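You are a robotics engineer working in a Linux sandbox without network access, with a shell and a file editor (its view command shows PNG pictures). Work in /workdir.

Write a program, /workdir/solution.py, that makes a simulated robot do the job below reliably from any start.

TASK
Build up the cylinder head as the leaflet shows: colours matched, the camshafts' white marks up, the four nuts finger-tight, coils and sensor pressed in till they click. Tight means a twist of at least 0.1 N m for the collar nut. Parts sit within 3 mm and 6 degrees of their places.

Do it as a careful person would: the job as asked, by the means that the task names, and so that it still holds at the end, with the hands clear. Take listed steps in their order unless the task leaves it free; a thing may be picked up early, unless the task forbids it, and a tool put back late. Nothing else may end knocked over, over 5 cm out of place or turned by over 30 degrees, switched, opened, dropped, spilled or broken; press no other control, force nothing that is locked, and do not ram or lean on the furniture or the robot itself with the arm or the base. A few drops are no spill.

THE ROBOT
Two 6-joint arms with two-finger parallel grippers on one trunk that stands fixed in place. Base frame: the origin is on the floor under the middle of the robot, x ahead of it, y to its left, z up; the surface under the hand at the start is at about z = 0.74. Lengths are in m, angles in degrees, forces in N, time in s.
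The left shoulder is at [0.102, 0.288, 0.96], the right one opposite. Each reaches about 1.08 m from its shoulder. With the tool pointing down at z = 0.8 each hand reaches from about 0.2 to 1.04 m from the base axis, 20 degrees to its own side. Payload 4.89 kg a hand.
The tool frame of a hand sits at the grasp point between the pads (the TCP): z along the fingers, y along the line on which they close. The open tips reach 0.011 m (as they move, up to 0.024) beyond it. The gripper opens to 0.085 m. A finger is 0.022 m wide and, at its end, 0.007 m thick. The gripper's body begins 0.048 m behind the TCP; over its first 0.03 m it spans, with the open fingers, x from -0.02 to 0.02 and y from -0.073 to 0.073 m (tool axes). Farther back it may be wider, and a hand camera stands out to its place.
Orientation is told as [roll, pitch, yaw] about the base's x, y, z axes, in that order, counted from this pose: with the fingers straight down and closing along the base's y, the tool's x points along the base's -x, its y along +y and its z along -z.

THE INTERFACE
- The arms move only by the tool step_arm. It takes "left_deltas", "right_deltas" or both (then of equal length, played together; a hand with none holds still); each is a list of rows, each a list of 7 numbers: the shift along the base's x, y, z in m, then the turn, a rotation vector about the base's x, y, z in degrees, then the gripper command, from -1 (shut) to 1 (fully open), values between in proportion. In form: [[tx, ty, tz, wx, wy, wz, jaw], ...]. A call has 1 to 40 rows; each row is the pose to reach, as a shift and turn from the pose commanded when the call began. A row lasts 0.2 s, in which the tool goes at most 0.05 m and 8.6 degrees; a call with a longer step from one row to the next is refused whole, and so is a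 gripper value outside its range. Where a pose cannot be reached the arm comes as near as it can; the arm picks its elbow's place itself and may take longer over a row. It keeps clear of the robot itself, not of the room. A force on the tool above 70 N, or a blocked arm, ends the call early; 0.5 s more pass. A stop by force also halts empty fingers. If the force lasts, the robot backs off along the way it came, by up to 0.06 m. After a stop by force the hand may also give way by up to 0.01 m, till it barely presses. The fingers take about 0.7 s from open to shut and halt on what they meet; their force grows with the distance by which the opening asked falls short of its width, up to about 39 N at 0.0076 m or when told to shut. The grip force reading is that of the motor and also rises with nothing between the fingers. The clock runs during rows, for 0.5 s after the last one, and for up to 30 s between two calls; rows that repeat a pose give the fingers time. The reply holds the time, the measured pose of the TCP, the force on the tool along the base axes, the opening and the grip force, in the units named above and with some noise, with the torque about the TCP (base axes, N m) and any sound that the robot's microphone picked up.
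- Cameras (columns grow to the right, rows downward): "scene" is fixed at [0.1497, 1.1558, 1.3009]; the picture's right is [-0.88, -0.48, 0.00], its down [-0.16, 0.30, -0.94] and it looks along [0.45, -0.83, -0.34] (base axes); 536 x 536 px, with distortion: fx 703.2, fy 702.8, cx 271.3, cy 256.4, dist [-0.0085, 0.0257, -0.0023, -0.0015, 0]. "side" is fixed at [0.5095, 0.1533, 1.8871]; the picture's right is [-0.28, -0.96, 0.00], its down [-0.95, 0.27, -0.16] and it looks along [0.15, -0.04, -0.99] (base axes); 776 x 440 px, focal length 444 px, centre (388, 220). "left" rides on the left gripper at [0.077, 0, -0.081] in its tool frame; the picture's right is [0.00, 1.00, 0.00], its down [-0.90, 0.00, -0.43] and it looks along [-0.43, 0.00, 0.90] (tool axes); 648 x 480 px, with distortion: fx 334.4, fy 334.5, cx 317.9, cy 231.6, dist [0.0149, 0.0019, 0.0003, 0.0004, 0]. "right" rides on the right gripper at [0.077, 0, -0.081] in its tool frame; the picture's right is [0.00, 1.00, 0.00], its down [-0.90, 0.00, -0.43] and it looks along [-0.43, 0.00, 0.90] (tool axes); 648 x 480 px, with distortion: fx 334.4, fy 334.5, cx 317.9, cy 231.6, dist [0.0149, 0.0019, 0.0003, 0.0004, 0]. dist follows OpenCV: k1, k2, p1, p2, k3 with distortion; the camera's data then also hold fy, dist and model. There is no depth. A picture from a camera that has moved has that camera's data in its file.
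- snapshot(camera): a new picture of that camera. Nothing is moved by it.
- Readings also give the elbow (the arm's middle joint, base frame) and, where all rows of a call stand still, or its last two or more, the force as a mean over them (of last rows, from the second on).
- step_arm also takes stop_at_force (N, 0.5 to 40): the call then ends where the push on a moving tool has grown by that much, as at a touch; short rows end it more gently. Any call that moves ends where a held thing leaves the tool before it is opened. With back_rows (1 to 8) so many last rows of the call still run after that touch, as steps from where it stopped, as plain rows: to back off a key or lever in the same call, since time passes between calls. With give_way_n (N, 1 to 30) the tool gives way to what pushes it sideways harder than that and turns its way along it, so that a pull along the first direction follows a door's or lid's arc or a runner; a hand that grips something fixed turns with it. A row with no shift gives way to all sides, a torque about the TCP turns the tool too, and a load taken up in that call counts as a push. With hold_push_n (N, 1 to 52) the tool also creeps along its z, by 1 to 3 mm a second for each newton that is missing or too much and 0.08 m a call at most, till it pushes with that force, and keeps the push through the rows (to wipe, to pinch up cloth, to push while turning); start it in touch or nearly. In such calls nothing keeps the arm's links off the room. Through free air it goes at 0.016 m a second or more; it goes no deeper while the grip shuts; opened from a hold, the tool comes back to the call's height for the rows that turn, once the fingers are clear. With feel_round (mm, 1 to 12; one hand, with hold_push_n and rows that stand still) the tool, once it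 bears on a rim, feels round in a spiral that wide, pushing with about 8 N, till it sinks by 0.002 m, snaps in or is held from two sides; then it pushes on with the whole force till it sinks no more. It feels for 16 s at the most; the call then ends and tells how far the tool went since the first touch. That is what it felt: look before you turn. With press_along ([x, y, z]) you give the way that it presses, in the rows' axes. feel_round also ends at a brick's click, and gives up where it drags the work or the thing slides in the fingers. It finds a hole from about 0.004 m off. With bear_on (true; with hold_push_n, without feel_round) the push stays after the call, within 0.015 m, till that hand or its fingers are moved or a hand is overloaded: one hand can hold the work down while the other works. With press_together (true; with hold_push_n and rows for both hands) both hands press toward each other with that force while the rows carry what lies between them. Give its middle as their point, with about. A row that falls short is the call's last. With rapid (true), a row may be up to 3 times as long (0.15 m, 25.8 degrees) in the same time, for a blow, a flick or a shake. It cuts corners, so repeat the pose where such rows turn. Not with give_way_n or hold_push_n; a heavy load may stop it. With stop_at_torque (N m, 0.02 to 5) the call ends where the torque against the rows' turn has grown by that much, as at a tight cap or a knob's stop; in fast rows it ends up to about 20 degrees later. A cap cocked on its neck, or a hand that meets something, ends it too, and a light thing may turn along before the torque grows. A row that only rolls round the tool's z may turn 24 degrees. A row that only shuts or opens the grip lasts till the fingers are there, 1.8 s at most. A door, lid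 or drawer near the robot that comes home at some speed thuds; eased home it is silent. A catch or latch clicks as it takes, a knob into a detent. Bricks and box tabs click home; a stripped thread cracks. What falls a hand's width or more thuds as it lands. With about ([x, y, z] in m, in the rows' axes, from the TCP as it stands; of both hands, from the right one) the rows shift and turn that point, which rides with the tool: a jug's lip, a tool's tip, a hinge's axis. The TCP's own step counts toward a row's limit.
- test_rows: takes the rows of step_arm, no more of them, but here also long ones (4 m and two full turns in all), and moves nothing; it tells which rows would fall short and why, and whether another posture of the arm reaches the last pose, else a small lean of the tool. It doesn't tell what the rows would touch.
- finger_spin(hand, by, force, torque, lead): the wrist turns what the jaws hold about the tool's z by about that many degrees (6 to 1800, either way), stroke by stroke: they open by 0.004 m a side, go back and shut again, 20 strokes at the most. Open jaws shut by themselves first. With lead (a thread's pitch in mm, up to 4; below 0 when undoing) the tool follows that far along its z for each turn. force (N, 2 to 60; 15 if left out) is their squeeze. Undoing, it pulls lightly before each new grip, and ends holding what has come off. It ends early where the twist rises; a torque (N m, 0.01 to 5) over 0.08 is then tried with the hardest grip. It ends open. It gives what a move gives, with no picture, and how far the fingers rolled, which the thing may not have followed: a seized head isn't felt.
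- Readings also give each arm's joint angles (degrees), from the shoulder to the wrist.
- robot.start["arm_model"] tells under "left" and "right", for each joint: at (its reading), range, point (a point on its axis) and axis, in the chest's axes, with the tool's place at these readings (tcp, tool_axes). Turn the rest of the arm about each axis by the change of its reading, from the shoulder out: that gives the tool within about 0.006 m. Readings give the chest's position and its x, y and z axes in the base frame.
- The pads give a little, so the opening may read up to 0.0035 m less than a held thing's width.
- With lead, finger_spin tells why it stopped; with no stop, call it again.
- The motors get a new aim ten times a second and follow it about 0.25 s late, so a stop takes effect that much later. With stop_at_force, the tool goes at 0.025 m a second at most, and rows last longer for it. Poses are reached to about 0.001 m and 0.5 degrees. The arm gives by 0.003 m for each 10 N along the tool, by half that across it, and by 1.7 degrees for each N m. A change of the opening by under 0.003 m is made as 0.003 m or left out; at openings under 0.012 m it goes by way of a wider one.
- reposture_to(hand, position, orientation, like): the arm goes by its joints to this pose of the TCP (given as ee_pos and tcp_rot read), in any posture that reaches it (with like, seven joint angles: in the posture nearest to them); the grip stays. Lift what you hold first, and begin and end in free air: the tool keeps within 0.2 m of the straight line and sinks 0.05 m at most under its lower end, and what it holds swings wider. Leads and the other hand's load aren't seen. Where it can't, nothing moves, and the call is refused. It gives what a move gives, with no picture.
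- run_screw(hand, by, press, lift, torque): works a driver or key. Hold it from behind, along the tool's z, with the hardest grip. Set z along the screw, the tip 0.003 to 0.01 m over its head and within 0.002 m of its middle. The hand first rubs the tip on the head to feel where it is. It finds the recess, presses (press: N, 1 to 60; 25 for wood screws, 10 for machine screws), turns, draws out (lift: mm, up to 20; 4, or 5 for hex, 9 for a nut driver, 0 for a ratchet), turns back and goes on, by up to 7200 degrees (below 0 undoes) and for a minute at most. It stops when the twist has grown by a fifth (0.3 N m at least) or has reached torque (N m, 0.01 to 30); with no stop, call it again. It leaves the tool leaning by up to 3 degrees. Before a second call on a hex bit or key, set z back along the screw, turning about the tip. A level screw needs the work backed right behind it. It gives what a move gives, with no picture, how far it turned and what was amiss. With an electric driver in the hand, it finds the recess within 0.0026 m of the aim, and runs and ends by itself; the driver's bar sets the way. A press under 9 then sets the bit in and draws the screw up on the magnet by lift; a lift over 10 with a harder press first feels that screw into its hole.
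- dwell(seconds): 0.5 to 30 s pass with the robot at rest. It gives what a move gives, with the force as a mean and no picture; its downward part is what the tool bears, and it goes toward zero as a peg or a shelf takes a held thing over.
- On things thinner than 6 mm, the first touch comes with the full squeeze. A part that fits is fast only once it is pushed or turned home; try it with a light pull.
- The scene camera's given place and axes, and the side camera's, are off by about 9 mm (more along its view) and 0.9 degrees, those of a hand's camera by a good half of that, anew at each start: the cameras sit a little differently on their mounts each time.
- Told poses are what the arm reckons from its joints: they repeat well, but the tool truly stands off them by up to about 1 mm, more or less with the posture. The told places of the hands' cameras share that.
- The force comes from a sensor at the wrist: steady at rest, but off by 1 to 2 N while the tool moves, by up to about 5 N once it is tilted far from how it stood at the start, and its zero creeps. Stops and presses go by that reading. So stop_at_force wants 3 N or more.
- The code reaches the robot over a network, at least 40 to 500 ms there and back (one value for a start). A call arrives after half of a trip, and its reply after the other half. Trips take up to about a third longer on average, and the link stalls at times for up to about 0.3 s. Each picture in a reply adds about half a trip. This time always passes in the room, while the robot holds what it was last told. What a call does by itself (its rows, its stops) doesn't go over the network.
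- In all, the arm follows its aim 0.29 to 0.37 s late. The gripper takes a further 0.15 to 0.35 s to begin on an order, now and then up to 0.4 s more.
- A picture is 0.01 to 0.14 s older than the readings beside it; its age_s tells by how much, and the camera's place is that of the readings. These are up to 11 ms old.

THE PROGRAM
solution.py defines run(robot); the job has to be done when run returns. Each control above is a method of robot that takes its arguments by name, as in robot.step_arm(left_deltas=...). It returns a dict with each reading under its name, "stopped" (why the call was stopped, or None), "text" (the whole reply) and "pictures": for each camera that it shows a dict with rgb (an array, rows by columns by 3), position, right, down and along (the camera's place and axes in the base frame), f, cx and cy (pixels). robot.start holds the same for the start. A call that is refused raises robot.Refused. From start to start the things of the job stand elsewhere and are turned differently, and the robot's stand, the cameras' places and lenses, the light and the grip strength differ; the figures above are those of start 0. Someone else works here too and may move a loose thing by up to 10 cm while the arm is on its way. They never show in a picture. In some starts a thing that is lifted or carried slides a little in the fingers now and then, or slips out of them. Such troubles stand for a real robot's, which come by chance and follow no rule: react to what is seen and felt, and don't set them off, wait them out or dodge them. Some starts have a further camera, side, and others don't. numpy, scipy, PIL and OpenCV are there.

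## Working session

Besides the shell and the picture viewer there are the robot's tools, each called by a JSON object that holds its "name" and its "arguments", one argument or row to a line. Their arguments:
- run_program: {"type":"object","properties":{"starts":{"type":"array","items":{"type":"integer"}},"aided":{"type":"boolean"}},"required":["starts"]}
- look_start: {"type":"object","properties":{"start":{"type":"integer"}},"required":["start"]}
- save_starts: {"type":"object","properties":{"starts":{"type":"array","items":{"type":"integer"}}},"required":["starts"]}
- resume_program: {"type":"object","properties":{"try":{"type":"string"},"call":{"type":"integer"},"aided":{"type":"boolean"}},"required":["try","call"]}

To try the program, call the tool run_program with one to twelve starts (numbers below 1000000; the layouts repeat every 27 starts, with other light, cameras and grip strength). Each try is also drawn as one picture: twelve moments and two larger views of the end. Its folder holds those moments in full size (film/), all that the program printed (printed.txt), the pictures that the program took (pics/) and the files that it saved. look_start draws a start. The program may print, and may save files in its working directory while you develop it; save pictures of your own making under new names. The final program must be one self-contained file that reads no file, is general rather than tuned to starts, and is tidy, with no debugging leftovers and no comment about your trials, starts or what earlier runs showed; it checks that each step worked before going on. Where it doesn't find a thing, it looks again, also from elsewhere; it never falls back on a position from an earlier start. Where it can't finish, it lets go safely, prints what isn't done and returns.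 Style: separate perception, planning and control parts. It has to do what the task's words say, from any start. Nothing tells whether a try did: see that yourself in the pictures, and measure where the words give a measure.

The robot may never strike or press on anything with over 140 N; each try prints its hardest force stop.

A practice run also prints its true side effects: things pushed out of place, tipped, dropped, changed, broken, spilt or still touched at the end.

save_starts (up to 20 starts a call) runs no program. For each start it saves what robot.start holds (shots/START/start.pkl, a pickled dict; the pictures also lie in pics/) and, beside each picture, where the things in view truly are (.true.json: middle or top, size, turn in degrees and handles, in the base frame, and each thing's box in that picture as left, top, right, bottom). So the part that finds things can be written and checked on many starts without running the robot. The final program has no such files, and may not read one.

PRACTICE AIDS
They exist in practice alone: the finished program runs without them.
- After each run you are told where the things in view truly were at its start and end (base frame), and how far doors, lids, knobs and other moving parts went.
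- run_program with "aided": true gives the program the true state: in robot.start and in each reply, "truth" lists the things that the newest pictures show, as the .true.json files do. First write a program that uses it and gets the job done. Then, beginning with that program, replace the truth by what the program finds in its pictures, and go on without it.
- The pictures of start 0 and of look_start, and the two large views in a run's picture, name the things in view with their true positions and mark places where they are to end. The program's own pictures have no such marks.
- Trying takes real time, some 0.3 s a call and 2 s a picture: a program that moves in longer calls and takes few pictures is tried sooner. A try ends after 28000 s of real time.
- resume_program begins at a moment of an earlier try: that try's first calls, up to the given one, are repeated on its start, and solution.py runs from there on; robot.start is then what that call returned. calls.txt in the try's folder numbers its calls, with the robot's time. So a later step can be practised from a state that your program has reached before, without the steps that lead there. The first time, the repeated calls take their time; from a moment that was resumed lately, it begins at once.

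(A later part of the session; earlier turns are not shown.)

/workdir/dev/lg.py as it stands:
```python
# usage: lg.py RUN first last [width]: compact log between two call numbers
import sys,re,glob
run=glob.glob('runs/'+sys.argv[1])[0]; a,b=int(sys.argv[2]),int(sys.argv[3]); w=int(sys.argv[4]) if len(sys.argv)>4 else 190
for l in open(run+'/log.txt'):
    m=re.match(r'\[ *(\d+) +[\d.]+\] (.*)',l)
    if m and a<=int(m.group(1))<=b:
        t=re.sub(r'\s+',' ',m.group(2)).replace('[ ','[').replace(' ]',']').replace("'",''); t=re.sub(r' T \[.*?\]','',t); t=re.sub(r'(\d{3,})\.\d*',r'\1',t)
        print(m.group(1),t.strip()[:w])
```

View /workdir/pics/a.png

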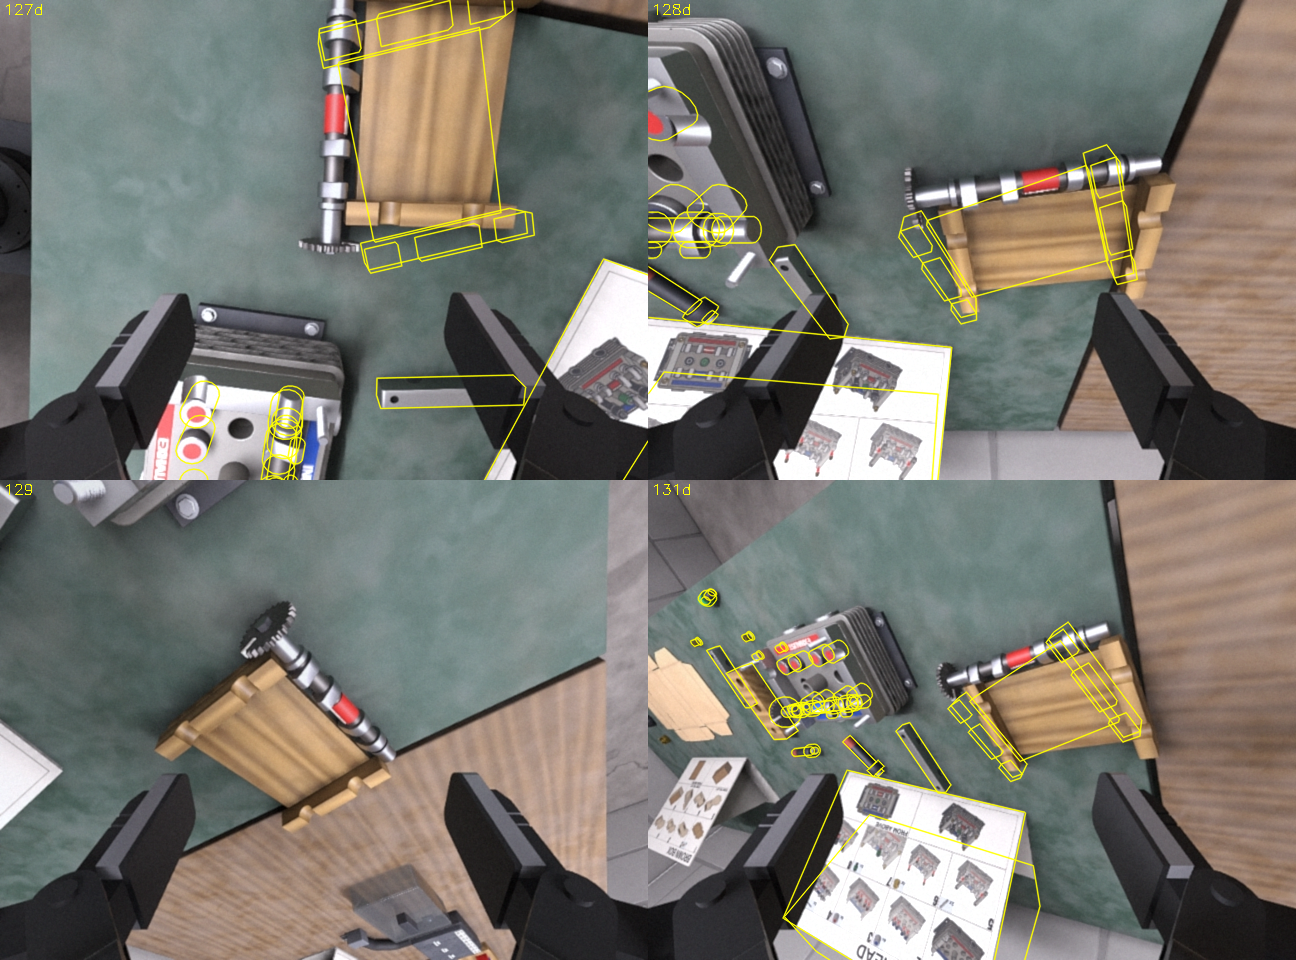

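```bash
cd /workdir; python3 dev/lg.py 019_start104 318 424 150 | grep "look left\|inspected" | tr '\n' ';' | sed 's/\. look left//g; s/inspected blue camshaft//g'; sed -n 110,165p src/36_finding.py
```

```text
319  90;319 inspected cradle [889 306 755] [0. 0. 1.];321  91;323  92;323  [928 308 771] [-0.29 -0.96 0.];326  93;331  94;338  95;338 inspected cradle [889 306 755] [0. 0. 1.];340  96;342  97;342  [927 308 771] [-0.41 -0.91 0.01];345  98;350  99;357  100;357 inspected cradle [888 306 755] [0. 0. 1.];359  101;361  102;361  [927 308 771] [-0.1 -1. 0.01];364  103;369  104;376  105;376 inspected cradle [887 306 755] [0. 0. 1.];378  106;380  107;380  [926 308 771] [0.48 -0.88 0.01];384  108;390  109;397  110;397 inspected cradle [886 306 755] [0. 0. 1.];400  111;402  112;402  [925 296 770] [-0.15 -0.99 0.];405  113;411  114;418  115;418 inspected cradle [886 306 755] [0. 0. 1.];420  116;422  117;422  [925 307 771] [0.55 -0.84 0.];        leaflet = solids_of(other for other in self.things if other.kind is LEAFLET)
        if height < -12 * MM or any(map(thing.overlaps, self.things)) or any(solid.distance(middle) < -5 * MM for solid in HEAD.solids):
            return False
        if height > 5 * MM and any(solid.distance(skin).min() < 12 * MM for solid in leaflet):
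            return False
        tinted = [view.tints[thing.kind.tint][view.covered(thing.solids) & ~view.covered(view.screens)] for view in self.seeing(thing.middle)]
        return np.concatenate(tinted + [[0]]).mean() >= thing.kind.share

    def seeing(self, point):
        return [view for view in self.views if view.shows(point[None], self.known, -30)[0]]

    def votes(self, tint, points, views):
        """Whether the views show the tint at these points, from -1 to 1; 0 where none shows the point."""
        votes, voters = 0.0, 0.0
        for view in views:
            cells = view.cells(view.project(points))
            voters = voters + self.open[view][cells]
            votes = votes + self.open[view][cells] * (2.0 * view.tints[tint][cells] - 1)
        return votes / np.maximum(voters, 1)

    def tint_scores(self, kind, poses, views):
        """How well the tints at a kind's spots agree with each of these poses, from -1 to 1."""
        total = sum(weight * self.votes(tint, place(poses, points), views).mean(1) for tint, points, weight in kind.spots)
        return total / sum(abs(weight) for _, _, weight in kind.spots)

    def in_zone(self, points):
        local = place(inverse(self.head), points)[..., :2] / MM
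        return ((local > ZONE[:, 0]) & (local < ZONE[:, 1])).all(-1)

    def sweep(self, kind, places, yaws):
        """Finds a large thing by trying it at all these places and headings."""
        poses = pose(places[:, None], turn(EZ, yaws)[None]).reshape(-1, 4, 4)
        scores = np.concatenate([self.tint_scores(kind, batch, self.views)
                                 for batch in np.array_split(poses, len(poses) // 2000 + 1)])

        def fitted(T):
            fit = refit(kind, T, self.views, self.known, 8 * MM)
            return Thing(kind, fit.pose, fit.quality * self.tint_scores(kind, fit.pose[None], self.views)[0])

        found = []
        while len(found) < 5 and scores.max() > 0.25:
            best = poses[np.argmax(scores)]
            scores[(np.linalg.norm(poses[:, :3, 3] - best[:3, 3], axis=1) < 0.03 * (1 + len(found)))] = -1
            found.append(fitted(best))
        if found:
            best = max(found, key=lambda thing: thing.quality)
            found += [fitted(best.pose @ pose(0.015 * way)) for way in (EX, -EX, EY, -EY)]
            self.add([thing for thing in [max(found, key=lambda thing: thing.quality)] if thing.quality > 0.22])

    def find_leaflet(self):
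        places = place(self.head, grid(range(-210, 211, 14), range(100, 440, 12), [-DECK_HEIGHT]) * MM)
        self.sweep(LEAFLET, places, heading(self.head[:3, 0]) + np.arange(-28, 29, 4.0))

    def find_wooden(self, kind):
        places = zone_points(self.head, 11)
        near = places[:, None] + grid([-22, 0, 22], [-22, 0, 22], [kind.mark[2] / MM]) * MM
```

```bash
cd /workdir; ls; wc -l src/*.py dev/*.py; cat build.sh; ls runs | tail -30
```

```text
__pycache__
build.sh
dev
pics
runs
shots
solution.py
src
start0
summ.py
   108 src/10_geometry.py
   133 src/15_solids.py
    91 src/17_outlines.py
    73 src/20_things.py
   150 src/22_parts.py
    36 src/24_seats.py
   179 src/30_vision.py
    37 src/32_tints.py
    70 src/34_head.py
   242 src/36_finding.py
   116 src/37_fallen.py
   167 src/38_scene.py
    56 src/50_kinematics.py
   152 src/52_collision.py
    70 src/53_carrying.py
    39 src/54_views.py
   386 src/56_grasps.py
   149 src/60_arm.py
   206 src/70_lookout.py
   381 src/80_job.py
     5 dev/add_worlds.py
    66 dev/boot.py
   125 dev/common.py
    19 dev/e1.py
    31 dev/e2.py
     6 dev/ed.py
    93 dev/harness.py
     8 dev/lg.py
    15 dev/m_cam.py
     7 dev/m_fing.py
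     6 dev/m_head0.py
    59 dev/m_head1.py
    38 dev/m_head2.py
    16 dev/m_head3.py
    15 dev/m_parts0.py
    40 dev/m_parts1.py
    20 dev/m_parts2.py
    13 dev/mk_worlds.py
     9 dev/pics.py
    24 dev/sum.py
    27 dev/t_carry.py
    20 dev/t_col.py
    13 dev/t_cradle.py
    14 dev/t_find.py
    17 dev/t_flip.py
    14 dev/t_found.py
     7 dev/t_head.py
    11 dev/t_held.py
    24 dev/t_kin.py
    13 dev/t_mount.py
    10 dev/t_none.py
    32 dev/t_nose.py
    27 dev/t_plan.py
    16 dev/t_roll.py
    29 dev/t_shove.py
    13 dev/t_survey.py
    12 dev/t_tint.py
    19 dev/view.py
    18 dev/x1.py
    34 dev/x2.py
    40 dev/xlib.py
  3866 total
#!/bin/bash
# usage: build.sh [STOP seat] [RESUME state file] [extra file]
cd /workdir; cat src/*.py $3 dev/harness.py > solution.py
echo "_STOP = '$1'; _RESUME = '$2'; _SPINS = '$SPINS'; _DROPS = '$DROPS'; _CAP = '$CAP'; _ROLL = '$ROLL'; _ONLY = '$ONLY'" >> solution.py
python3 -c "import ast;ast.parse(open('solution.py').read())"
[ -n "$2" ] && python3 -c "import pickle;print('call',pickle.load(open('$2','rb'))['call'])"; true
016_start41
016_start42
016_start43
016_start44
016_start47
016_start52
016_start55
016_start57
017_start68
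017_start70
017_start71
017_start82
018_start60
018_start63
018_start66
018_start74
018_start97
018_start98
019_start100
019_start101
019_start102
019_start103
019_start104
019_start105
019_start106
019_start107
019_start108
019_start109
019_start74
019_start97
```

```bash
cd /workdir; cat src/70_lookout.py
```

```text
# ======================================================================================
# CONTROL: getting to know the bench
# ======================================================================================

HEAD_SEARCH = [(0.72, -0.05), (0.55, -0.42), (0.55, 0.42), (0.45, -0.1), (0.9, -0.35), (0.9, 0.35), (0.25, -0.6), (0.25, 0.6)]
OPENINGS = np.array([0.0, 0.018, 0.036, 0.054, 0.07, FINGER_OPEN])
CALIBRATION_VIEWS = [(-150, 15), (-90, 42), (-30, 20), (25, 45), (85, 15), (145, 35)]


class Lookout:
    """Moves the arms, one at a time, and keeps the scene up to date."""

    def __init__(self, robot):
        self.robot = robot
        self.all_arms = [Arm(robot, side) for side in ("left", "right")]
        self.arms, self.active, self.scene = list(self.all_arms), None, None
        self.finds = np.full((1, 3), np.inf)
        self.unknown = [box((-2000, 2000), (-2000, 2000), (0, BENCH_LEVEL / MM + 275))]

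    def obstacles(self, arm, *without):
        """What an arm has to keep clear of once it is its turn."""
        others = [solid for other in self.all_arms if other is not arm
                  for solid in other.solids(other.parking if other is self.active else other.pose)]
        return others + self.unknown + (self.scene.obstacles(*without) if self.scene else [])

    def set_fingers(self, arm, opening):
        """Opens or shuts the empty fingers, after rising as far as it takes to give them room."""
        if abs(opening - arm.opening) > 3 * MM:
            column, obstacles = arm.planner.column(arm.aim, arm.aim[2, 3] + 0.08), self.obstacles(arm)
            passed = OPENINGS[(OPENINGS > min(opening, arm.opening) - 0.01) & (OPENINGS < max(opening, arm.opening) + 0.01)]
            room = np.min([arm.planner.clearance(column, hand_body(width), obstacles, 2 * MM) for width in passed], axis=0)
            arm.follow(column[1:np.argmax(room) + 1])
            arm.grip(opening)

    def travel(self, arm, target, *without, opening=None, hold=1, way=None):
        self.use(arm)
        if opening is not None:
            self.set_fingers(arm, opening)
        if way is None:
            way = arm.planner.way(arm.aim, target, arm.body(), self.obstacles(arm, *without))
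        if way is None:
            arm.barred.append(target)
            arm.rise(0.03)
            raise Trouble("no free way")
        stopped = arm.follow(way, opening, hold)
        if stopped or apart(arm.pose, target)[0] > 4 * MM:
            arm.barred.append(target)
            raise Trouble(f"the {arm.side} arm did not get to its pose ({stopped})")

    def park(self, arm):
        self.active = arm
        self.travel(arm, arm.parking, hold=0)
        self.active = None

    def use(self, arm):
        if self.active not in (arm, None):
            self.park(self.active)
        self.active = arm

    def view_of(self, target, distances, arms=None, **wishes):
        """A picture of the target by the arm that sees it best, or None if none can."""
        for _ in range(3):
            options = []
            for arm in arms or self.arms:
                found = best_view(arm, target, distances, self.obstacles(arm), **wishes)
                if found:
                    far = np.linalg.norm(target - arm.kinematics.shoulder)
                    options.append((found[1] + 3 * far + 0.5 * (arm is not self.active), found[0], arm))
            if not options:
                break
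            _, T, arm = min(options, key=lambda option: option[0])
            with suppress(Trouble):
                self.travel(arm, T, opening=FINGER_OPEN)
                return arm.look()
        return None

    def find_the_head(self):
        views = []
        for x, y in HEAD_SEARCH:
            views += filter(None, [self.view_of(np.array([x, y, BENCH_LEVEL]), (0.5, 0.46, 0.42), slant=5)])
            fit = views and find_head(views[-1], BENCH_LEVEL + DECK_HEIGHT * MM)
            if fit:
                self.scene = Scene(fit.pose)
                return views
        raise Trouble("the cylinder head was not found")

    def scan(self, views, times, distances=(0.42, 0.46, 0.5)):
        """Adds views until they show each place in the zone this many times."""
        points = zone_points(self.scene.head, 30) + 0.01 * EZ
        local = place(inverse(self.scene.head), points) / MM
        points = points[(np.abs(local[:, 0]) < 500) & (local[:, 1] > -240) & (local[:, 1] < 370)]
        solids = self.scene.solids()
        points = points[np.min([solid.distance(points) for solid in solids], axis=0) > 8 * MM]
        if self.scene.bench is not None:
            points = points[self.scene.to_edge(points) > -0.02]
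        distance, hopeless = np.linalg.norm(points[:, None] - points, axis=-1), np.zeros(len(points), bool)
        for _ in range(14):
            shown = sum(view.shows(points, solids, 20) & (angle_between(view.eye - points, EZ) < 42) for view in views)
            wanted = (shown < times) & ~hopeless
            gains = wanted * (np.exp(-(distance / 0.14) ** 2) @ wanted)
            if gains.max() < 3:
                break
            handy = np.linalg.norm(points - (self.active or self.arms[0]).pose[:3, 3], axis=1)
            best = np.argmax(gains * np.exp(-handy / 0.4))
            hopeless |= distance[best] < 0.05
            views += filter(None, [self.view_of(points[best], distances, slant=5, avoid=[view.eye for view in views if times > 1])])
        return views

    def calibrate_cameras(self):
        """Finds each camera's true place on its hand, and the head's exact pose."""
        heads = {}
        for arm in sorted(self.all_arms, key=lambda arm: arm is not self.active):
            views, found = [], None
            for shift in (0, 25):
                for wrist, slant in CALIBRATION_VIEWS:
                    views += filter(None, [self.view_of(self.scene.head[:3, 3], (0.21, 0.25, 0.3), [arm], slant=slant, wrist=wrist + shift)])
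                found = calibrate(views, arm.mount, self.scene.head)
                if found:
                    arm.mount, heads[arm] = found
                    arm.gains = white_balance([arm.corrected(view) for view in views], heads[arm])
                    break
        if not heads:
            raise Trouble("the cameras could not be calibrated")
        self.arms, poses = list(heads), np.array(list(heads.values()))
        self.scene.head = pose(poses[:, :3, 3].mean(0), Rotation.from_matrix(poses[:, :3, :3]).mean().as_matrix())
        for arm in self.arms:
            arm.shift_by(self.scene.head[:3, 3] - heads[arm][:3, 3])

    def survey(self):
        for arm in self.all_arms:
            self.park(arm)
        views = self.scan(self.find_the_head(), 1)
        self.unknown = moved([box((-2000, 2000), (-2000, 2000), (-500, 55)), box((-2000, 2000), (190, 2000), (-500, 210))], self.scene.head)
        self.calibrate_cameras()
        views = [view.arm.corrected(view) for view in views if view.arm in self.arms]
        self.scene.search(views)
        for times in (2, 3):
            if any(self.scene.missing(kind) for kind in PARTS + [LEAFLET, BLOCK, CRADLE]):
                self.scene.search(self.scan(views, times))
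        if not self.scene.missing(LEAFLET):
            self.unknown = []

    def look_round(self, target, distances, slants, before=(), **wishes):
        """Pictures of the target at these slants, each from another side than those before."""
        views = []
        for slant in slants:
            avoid = [view.eye for view in (*before, *views)]
            views += filter(None, [self.view_of(target, distances, slant=slant, avoid=avoid, **wishes)])
        return views

    def look_for(self, kind, near):
        """Searches for a lost part, first round where it last was, then farther off, then everywhere.

        A doubtful find counts only after a wider search, and only at the very end if it has counted before.
        """
        scene, views, found = self.scene, [], []
        near = near * [1, 1, 0] + min(near[2], scene.level + 0.045) * EZ
        ring = near + turn(EZ, np.arange(0, 360, 72)) @ [0.17, 0, 0]
        everywhere = zone_points(scene.head, 220) + 0.03 * EZ
        for stage, centres in enumerate(([near], ring, everywhere, everywhere)):
            if stage == 0:
                views += self.look_round(near, (0.27, 0.31, 0.35), (8, 32, 32))
            elif stage == 1:
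                views += self.look_round(near, (0.42, 0.46, 0.38), (8, 28, 28), views)
            else:
                self.scan(views, stage)
            scene.forget_gone(views)
            for thing in scene.fallen(kind, views, [centre for centre in centres if scene.to_edge(centre) > -0.1])[:2]:
                if not any(map(is_sure, found)) and self.bears_out(thing, views):
                    found.append(thing)
            for thing in sorted(found, key=lambda thing: -thing.quality):
                if is_sure(thing) or stage == 3 or (stage > 0 and np.linalg.norm(self.finds - thing.middle, axis=1).min() > 0.012):
                    log('FOUND', thing.kind.name, thing.middle * 1000, thing.pose[2, :3], round(thing.quality, 2), 'stage', stage)  #dev
                    self.finds = np.vstack([self.finds, thing.middle])
                    scene.add(thing, views)
                    return scene.search(views)
        raise Trouble(f"a {kind.name} can't be found", 8)

    def bears_out(self, thing, views):
        """Whether new pictures from close by show a candidate too. Takes its pose anew from them."""
        log('CANDIDATE', thing.kind.name, thing.middle * 1000, thing.pose[2, :3], round(thing.quality, 2))  #dev
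        if thing.quality < 0.36:
            return False
        self.scene.things.append(thing)
        try:
            close = self.look_round(thing.middle, close_range(thing.kind), (15, 38), views[-3:])
        finally:
            self.scene.things.remove(thing)
        views += close
        if not close or not self.scene.track(thing, close, sway=3.0):
            return False
        best = likeliest(thing.kind, [refit(thing.kind, T, views, self.scene.solids(), 2 * MM, 3.0)
                                      for T in (thing.pose, *thing.kind.mistakable(thing.pose))])
        thing.pose, thing.quality = best.pose, (thing.quality + best.quality) / 2
        return self.scene.bears(thing)


def is_sure(thing):
    return thing.quality > 1.4 * thing.kind.plausible


def close_range(kind):
    """The distances from which a part is best looked at."""
    return (0.23, 0.27, 0.32) if kind.radius > 0.07 else (0.19, 0.23, 0.28, 0.33)
```

```bash
cd /workdir; cat src/80_job.py
```

```text
# ======================================================================================
# CONTROL: taking, carrying and placing parts
# ======================================================================================

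class Handler(Lookout):
    """Takes parts and puts them down. held is the part in the hand, and hold the tool's pose in that part's frame."""

    def __init__(self, robot):
        super().__init__(robot)
        self.held, self.hold, self.width = None, None, None

    def inspect(self, thing, move=None):
        """Looks at a part from close by, to take its pose anew and to see that its neighbours are still there."""
        wishes = dict(arms=[move.arm], wrist=move.arm.kinematics.solve(move.take)[0][5]) if move else {}
        plain = thing.kind not in CAMSHAFTS.values() and thing.kind.lies_as_usual(thing.pose)
        views = self.look_round(thing.middle, close_range(thing.kind), (10,) if plain else (10, 35), **wishes)
        if views and not self.scene.track(thing, views):
            self.lose(thing)
        log('inspected', thing.kind.name, thing.middle * 1000, thing.pose[2, :3])  #dev
        for other in self.scene.forget_gone(views):
            self.lose(other)
        for cradle in self.scene.loose(CRADLE) if views else ():
            self.scene.refresh(cradle, views)
        return views

    def lose(self, thing, why="was not where it had been", weight=1):
        """Looks for a thing anew whose place is in doubt, and breaks off the present move."""
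        if thing in self.scene.things:
            self.scene.things.remove(thing)
        if thing.kind in PARTS:
            self.look_for(thing.kind, thing.middle)
        else:
            self.scene.search(self.look_round(thing.middle, (0.4, 0.44, 0.36), (8, 28)))
        raise Trouble(f"a {thing.kind.name} {why}", weight)

    def take_hold(self, thing, move, views):
        """Brings the open fingers round a part, after a last look, and shuts them."""
        arm, before = move.arm, thing.pose
        top = place(thing.pose, thing.kind.skin)
        top = top[np.linalg.norm((top - move.take[:3, 3])[:, :2], axis=1) < 0.07, 2].max(initial=0.0)
        rise = max(top + 0.022 - place(move.take, fingertip(move.width) * EZ)[2], 0.025)
        self.travel(arm, arm.planner.drawn_in(drawn_back(move.take, rise), 4 * MM), opening=move.opening)
        view = arm.look()
        if view.shows(thing.middle[None], self.scene.solids(thing))[0] and not self.scene.track(thing, [view]):
            self.lose(thing)
        if not self.scene.track(thing, views + [view]) or apart(before, thing.pose)[0] > 2.5 * MM:
            raise Trouble(f"a {thing.kind.name} has moved")
        if apart(before, thing.pose)[1] > 6:
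            thing.pose = shifted(before, thing.pose[:3, 3] - before[:3, 3])
        take = thing.pose @ inverse(before) @ move.take
        log('last look', (thing.pose[:3, 3] - before[:3, 3]) * 1000)  #dev
        met = arm.close_in(take, 18 * MM)
        if not met:
            arm.grip(0.0)
        if met or not -4 * MM < arm.opening - move.width < 3 * MM:
            log('MISSED', met, arm.opening, move.width)  #dev
            arm.barred.append(take)
            arm.grip(max(move.opening, arm.opening + 3 * MM))
            arm.withdraw()
            self.lose(thing)
        self.held, self.hold, self.width = thing, move.hold, arm.opening
        arm.load = tuple(moved(thing.kind.solids, inverse(self.hold)))

    def lift_off(self):
        """Lifts the part just taken, but leaves it where it is if it sticks."""
        arm, thing = self.active, self.held
        start = arm.aim
        stuck = arm.rise(0.012, 0.004, stop_at_force=30)
        self.check_grip()
        if stuck:
            arm.slide(start, 0.004, stop_at_force=10)
            arm.barred.append(start)
            self.let_go()
            raise Trouble(f"a {thing.kind.name} sticks", 3)

    def check_grip(self):
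        """Makes sure that the part is still in the fingers; else looks for it."""
        arm, thing = self.active, self.held
        thing.pose = arm.pose @ inverse(self.hold)
        if arm.opening < 6 * MM:
            log('DROPPED', thing.kind.name, thing.middle * 1000)  #dev
            self.held, arm.load = None, ()
            arm.rise(0.05)
            self.lose(thing)

    def let_go(self):
        arm, thing = self.active, self.held
        thing.pose = arm.pose @ inverse(self.hold)
        arm.grip(max(self.width, min(arm.opening, self.width + 2 * MM)) + HANDLING[thing.kind].release)
        self.held, arm.load = None, ()
        arm.withdraw()

    def carry(self, target):
        arm = self.active
        way = low_way(arm, arm.aim, target, self.held, self.hold, self.scene, self.obstacles(arm, self.held))
        if way is None: log('ODD: no low way')  #dev
        try:
            self.travel(arm, target, self.held, way=way)
        finally:
            self.check_grip()

    def hover(self, goal, rise):
        """Carries the held part to this height above its goal and takes a new measure of how it is held."""
        arm = self.active
        for _ in range(3):
            self.carry(arm.planner.drawn_in(shifted(goal @ self.hold, rise * EZ), MM))
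            view = arm.look()
            before, hold = self.hold, held_pose(self.held.kind, self.hold, view)
            if hold is not None:
                self.hold = hold
                arm.load = tuple(moved(self.held.kind.solids, inverse(hold)))
            if np.less(apart(before, self.hold), (5 * MM, 6)).all():
                break
        return view

    def put_down(self, goal):
        arm, thing = self.active, self.held
        self.hover(goal, 0.02 if thing.kind in CAMSHAFTS.values() else 0.012)
        arm.slide(shifted(goal @ self.hold, 0.005 * EZ))
        arm.feel_down(0.014, 3.5, 1.2 * MM)
        self.check_grip()
        self.let_go()
        if not thing.kind.stays(goal):
            self.lose(thing)

    def shove(self, thing):
        """Slides a part that can't be taken where it lies to where it has more room."""
        plan = plan_shove(self.scene, self.arms, thing)
        if plan is None:
            self.lose(thing, "can't be taken", 4)
        arm, opening, start, shift = plan
        log('SHOVE', thing.kind.name, thing.middle * 1000, shift * 1000, arm.side, opening, round(angle_between(start[:3, 2], -EZ)))  #dev
        self.travel(arm, arm.planner.drawn_in(drawn_back(start, 0.035), 2 * MM), opening=opening)
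        arm.barred.append(start)
        if not arm.close_in(start, 18 * MM):
            arm.grip(0.0)
            arm.slide(shifted(start, shift), 0.005, stop_at_force=12)
            thing.pose = shifted(thing.pose, (arm.pose[:3, 3] - start[:3, 3]) * [1, 1, 0])
            arm.follow(shifted(arm.aim, -(0 if opening else 4 * MM) * unit(shift))[None], opening)
        arm.withdraw()
        self.lose(thing)

    def free_hand(self):
        """After a mishap, puts a part that is still held down on the bench."""
        if self.held:
            self.active.grip(0.0)
            self.check_grip()
            goal = plan_put_down(self.scene, self.arms, self.active, self.held, self.hold, self.width)
            if goal is None:
                self.active.feel_down(0.2, 3.5, 4 * MM)
                self.let_go()
            else:
                self.put_down(goal)


# ======================================================================================
# CONTROL: the assembly
# ======================================================================================

NUT_TWIST = 0.25
PRESS_FORCES = (18, 28, 38, 50)
ROLL_LIMIT = 3.0
PATIENCE = 16
# A fit or a plan that is left with nothing to go on fails in one of the latter ways.
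MISHAPS = (Trouble, ValueError, IndexError)


class Job(Handler):
    def handiest_arms(self):
        return sorted(self.arms, key=lambda arm: arm is not self.active)

    def next_part(self, seat):
        """The loose part of the seat's kind that is best taken next, with its move if there is one."""
        if not self.scene.loose(seat.kind):
            self.look_for(seat.kind, self.scene.head[:3, 3])
            raise Trouble(f"a {seat.kind.name} had to be looked for")
        plans = []
        for thing in sorted(self.scene.loose(seat.kind), key=lambda thing: np.linalg.norm(thing.middle - self.scene.head[:3, 3])):
            move = plan_move(self.scene, self.arms, thing, seat)
            if (move and move.final) or thing.middle[2] > self.scene.head[2, 3]:
                return thing, move
            plans.append((thing, move))
        return min(plans, key=lambda plan: plan[1] is None)

    def bring(self, seat):
        """Moves a part to the seat, or one step nearer to that."""
        thing, move = self.next_part(seat)
        if thing.kind in CAMSHAFTS.values() and move and not move.final:
            for cradle in self.scene.loose(CRADLE):
                self.inspect(cradle)
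        views = self.inspect(thing, move)
        move = plan_move(self.scene, self.arms, thing, seat)
        if move is None:
            return self.shove(thing)
        log('==', seat.name, move.arm.side, 'cost', round(move.cost, 1), 'final', move.final, 'lean', round(angle_between(move.take[:3, 2], -EZ)), round(angle_between((move.goal @ move.hold)[:3, 2], -EZ)), 'to', move.goal[2, :3])  #dev
        self.take_hold(thing, move, views)
        self.lift_off()
        if move.final:
            self.insert(seat, move.goal)
        else:
            self.put_down(move.goal)

    def lower_into(self, seat, goal):
        """Lowers the held part into its seat as far as it goes without force."""
        arm, thing, handling = self.active, self.held, HANDLING[seat.kind]
        for pause in handling.pauses[:-1]:
            self.hover(goal, handling.entry + pause)
        for _ in range(3):
            view = self.hover(goal, handling.entry + handling.pauses[-1])
            head = self.scene.head_in(view, solids_of(self.scene.things))
            log('head seen off by', (head[:3, 3] - self.scene.head[:3, 3]) * 1000)  #dev
            home = shifted(goal, place(head, seat.pose[:3, 3]) - goal[:3, 3]) @ self.hold
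            arm.settle(shifted(home, (handling.entry + 0.003) * EZ))
            self.check_grip()
            arm.feel_down(handling.entry + 0.007, handling.push, 2 * MM)
            self.check_grip()
            log('lowered', (arm.pose[:3, 3] - home[:3, 3]) * 1000, arm.force)  #dev
            if arm.pose[2, 3] - home[2, 3] > handling.stand:
                arm.press(10, feel_round=2.5)
                self.check_grip()
                log('FELT ROUND', (arm.pose[:3, 3] - home[:3, 3]) * 1000, arm.force)  #dev
            if arm.pose[2, 3] - home[2, 3] < handling.stand:
                return
            arm.rise(handling.entry + 0.012 - (arm.pose[2, 3] - home[2, 3]))
        arm.barred.append(home)
        raise Trouble(f"the {seat.name} does not go in")

    def insert(self, seat, goal):
        arm, thing = self.active, self.held
        arm.clicked = False
        self.lower_into(seat, goal)
        thing.seat = seat
        if seat.kind is NUT:
            self.held, arm.load = None, ()
            return self.screw_down(thing)
        self.let_go()
        thing.pose, thing.finished = shifted(goal, seat.proud * EZ), False
        self.confirm(thing, [arm.look()])

    def confirm(self, thing, views):
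        """Makes sure that a part sits in its seat, with a closer look if these views leave doubt."""
        if not (views and self.scene.sits(thing, views)):
            views = self.look_round(thing.middle, close_range(thing.kind), (12, 32))
            if views and not self.scene.sits(thing, views):
                self.lose(thing)
        if thing.kind in CAMSHAFTS.values():
            log('roll', angle_between(thing.pose[:3, 0], EZ))  #dev
            thing.finished = angle_between(thing.pose[:3, 0], EZ) < ROLL_LIMIT
        elif not thing.seat.proud:
            thing.finished = True

    def finish(self, thing):
        """Does what is left to do on a part that sits in its seat."""
        if thing.kind is NUT:
            self.reach_for(thing, plan_spin(self.scene, self.handiest_arms(), thing), 0.024, 0.02)
            self.active.feel_down(0.02, 4, 3 * MM)
            self.screw_down(thing)
        elif thing.kind in (SENSOR, COIL):
            self.press_home(thing)
        else:
            self.confirm(thing, self.look_round(thing.middle, close_range(thing.kind), (10, 30)))
            if not thing.finished:
                self.true_up(thing)

    def reach_for(self, thing, plan, opening, rise):
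        """Goes to this height above a planned tool pose at a part in the head, and gives that pose."""
        if plan is None:
            raise Trouble(f"the {thing.seat.name} can't be reached")
        arm, T = plan
        self.travel(arm, shifted(T, rise * EZ), opening=opening)
        arm.settle(shifted(T, rise * EZ))
        return T

    def true_up(self, thing):
        """Rolls a camshaft in its saddles by one stroke towards marks up."""
        plan = plan_roll(self.scene, self.handiest_arms(), thing)
        if plan is None:
            raise Trouble(f"the {thing.kind.name} can't be rolled in place", 5)
        arm, opening, stroke = plan
        log('TRUE UP', angle_between(thing.pose[:3, 0], EZ), 'stroke', round(apart(stroke[0], stroke[-1])[1], 1), 'opening', opening, 'leans', angle_between(stroke[[0, -1], :3, 2], -EZ))  #dev
        self.travel(arm, arm.planner.drawn_in(drawn_back(stroke[0], 0.04), 2 * MM), opening=opening)
        arm.settle(drawn_back(stroke[0], 0.018))
        if arm.close_in(stroke[0], 15 * MM):
            arm.barred.append(stroke[0])
        else:
            arm.grip(0.0)
            arm.follow(stroke[1:] @ inverse(stroke[0]) @ arm.aim, hold=1, stop_at_force=20)
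            arm.grip(opening)
        arm.withdraw()

    def screw_down(self, thing):
        """Spins the nut between the fingers down its stud till it is tight."""
        arm, rolled, tight = self.active, 0.0, False
        home = self.scene.head @ thing.seat.pose
        turns = max(thing.pose[2, 3] - home[2, 3], 0.0) / THREAD_PITCH
        while rolled < 3200 and not tight:
            angle, stopped = arm.spin(1200, torque=NUT_TWIST)
            rolled, tight = rolled + max(angle, 150), "twist" in str(stopped)
        log('spun', rolled, stopped, round(turns * 360))  #dev
        arm.grip(0.021)
        arm.rise(0.045)
        thing.pose, thing.finished = home, tight and rolled > 360 * (turns - 1.5)
        if not thing.finished:
            self.lose(thing)

    def press_home(self, thing):
        """Presses on top of a part with the shut fingers till it clicks."""
        home = self.reach_for(thing, plan_press(self.scene, self.handiest_arms(), thing), 0.0, 0.012)
        arm = self.active
        arm.feel_down(0.017, 4, 2 * MM)
        log('touched', (arm.pose[:3, 3] - home[:3, 3]) * 1000)  #dev
        if arm.pose[2, 3] > home[2, 3] - 3 * MM:
            for force in PRESS_FORCES:
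                arm.press(force)
                if arm.clicked:
                    break
            log('pressed', force, arm.clicked, (arm.pose[:3, 3] - home[:3, 3]) * 1000)  #dev
        depth = home[2, 3] - arm.pose[2, 3]
        arm.rise(0.05)
        thing.finished, arm.clicked = -0.8 * MM < depth < 3 * MM or arm.clicked, False
        if not thing.finished:
            self.lose(thing)
        thing.pose = self.scene.head @ thing.seat.pose

    def fill(self, seat):
        patience, last = PATIENCE, None
        while patience > 0 and not self.is_done(seat):
            try:
                self.free_hand()
                thing = self.scene.part_in(seat)
                if thing is None:
                    self.bring(seat)
                else:
                    self.finish(thing)
                patience -= 1
            except MISHAPS as trouble:
                isinstance(trouble, Trouble) or log('ODD ' + _tb.format_exc())  #dev
                patience, last = patience - getattr(trouble, "weight", 3), trouble
        if not self.is_done(seat):
            raise Trouble(f"the {seat.name} could not be fitted: {last}")

    def is_done(self, seat):
        thing = self.scene and self.scene.part_in(seat)
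        return bool(thing and thing.finished)

    def look_over(self, seats):
        """Checks the parts in these seats from above."""
        views = self.look_round(self.scene.head[:3, 3] + 0.02 * EZ, (0.25, 0.29, 0.33), (8, 28))
        for thing in filter(None, map(self.scene.part_in, seats)):
            self.confirm(thing, views)

    def build(self):
        for number, stage in enumerate(STAGES):
            shafts = [seat for earlier in STAGES[:number] for seat in earlier if seat.kind in CAMSHAFTS.values()]
            for _ in range(3):
                for seat in shafts + stage:
                    self.fill(seat)
                with suppress(*MISHAPS):
                    self.look_over(shafts + stage)
                if all(map(self.is_done, shafts + stage)):
                    break

    def stand_clear(self):
        """Puts down what is still held and takes the hands away."""
        for _ in range(3):
            with suppress(*MISHAPS):
                self.free_hand()
                return self.active and self.park(self.active)


def run(robot):
    job = Job(robot)
    try:
        job.survey()
        job.build()
    except MISHAPS as trouble:
        log(_tb.format_exc())  #dev
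        print(f"Stopped: {trouble}.")
    job.stand_clear()
    left = [seat.name for seat in SEATS if not job.is_done(seat)]
    print("Not done: " + ", ".join(left) if left else "The cylinder head is built up.")
```

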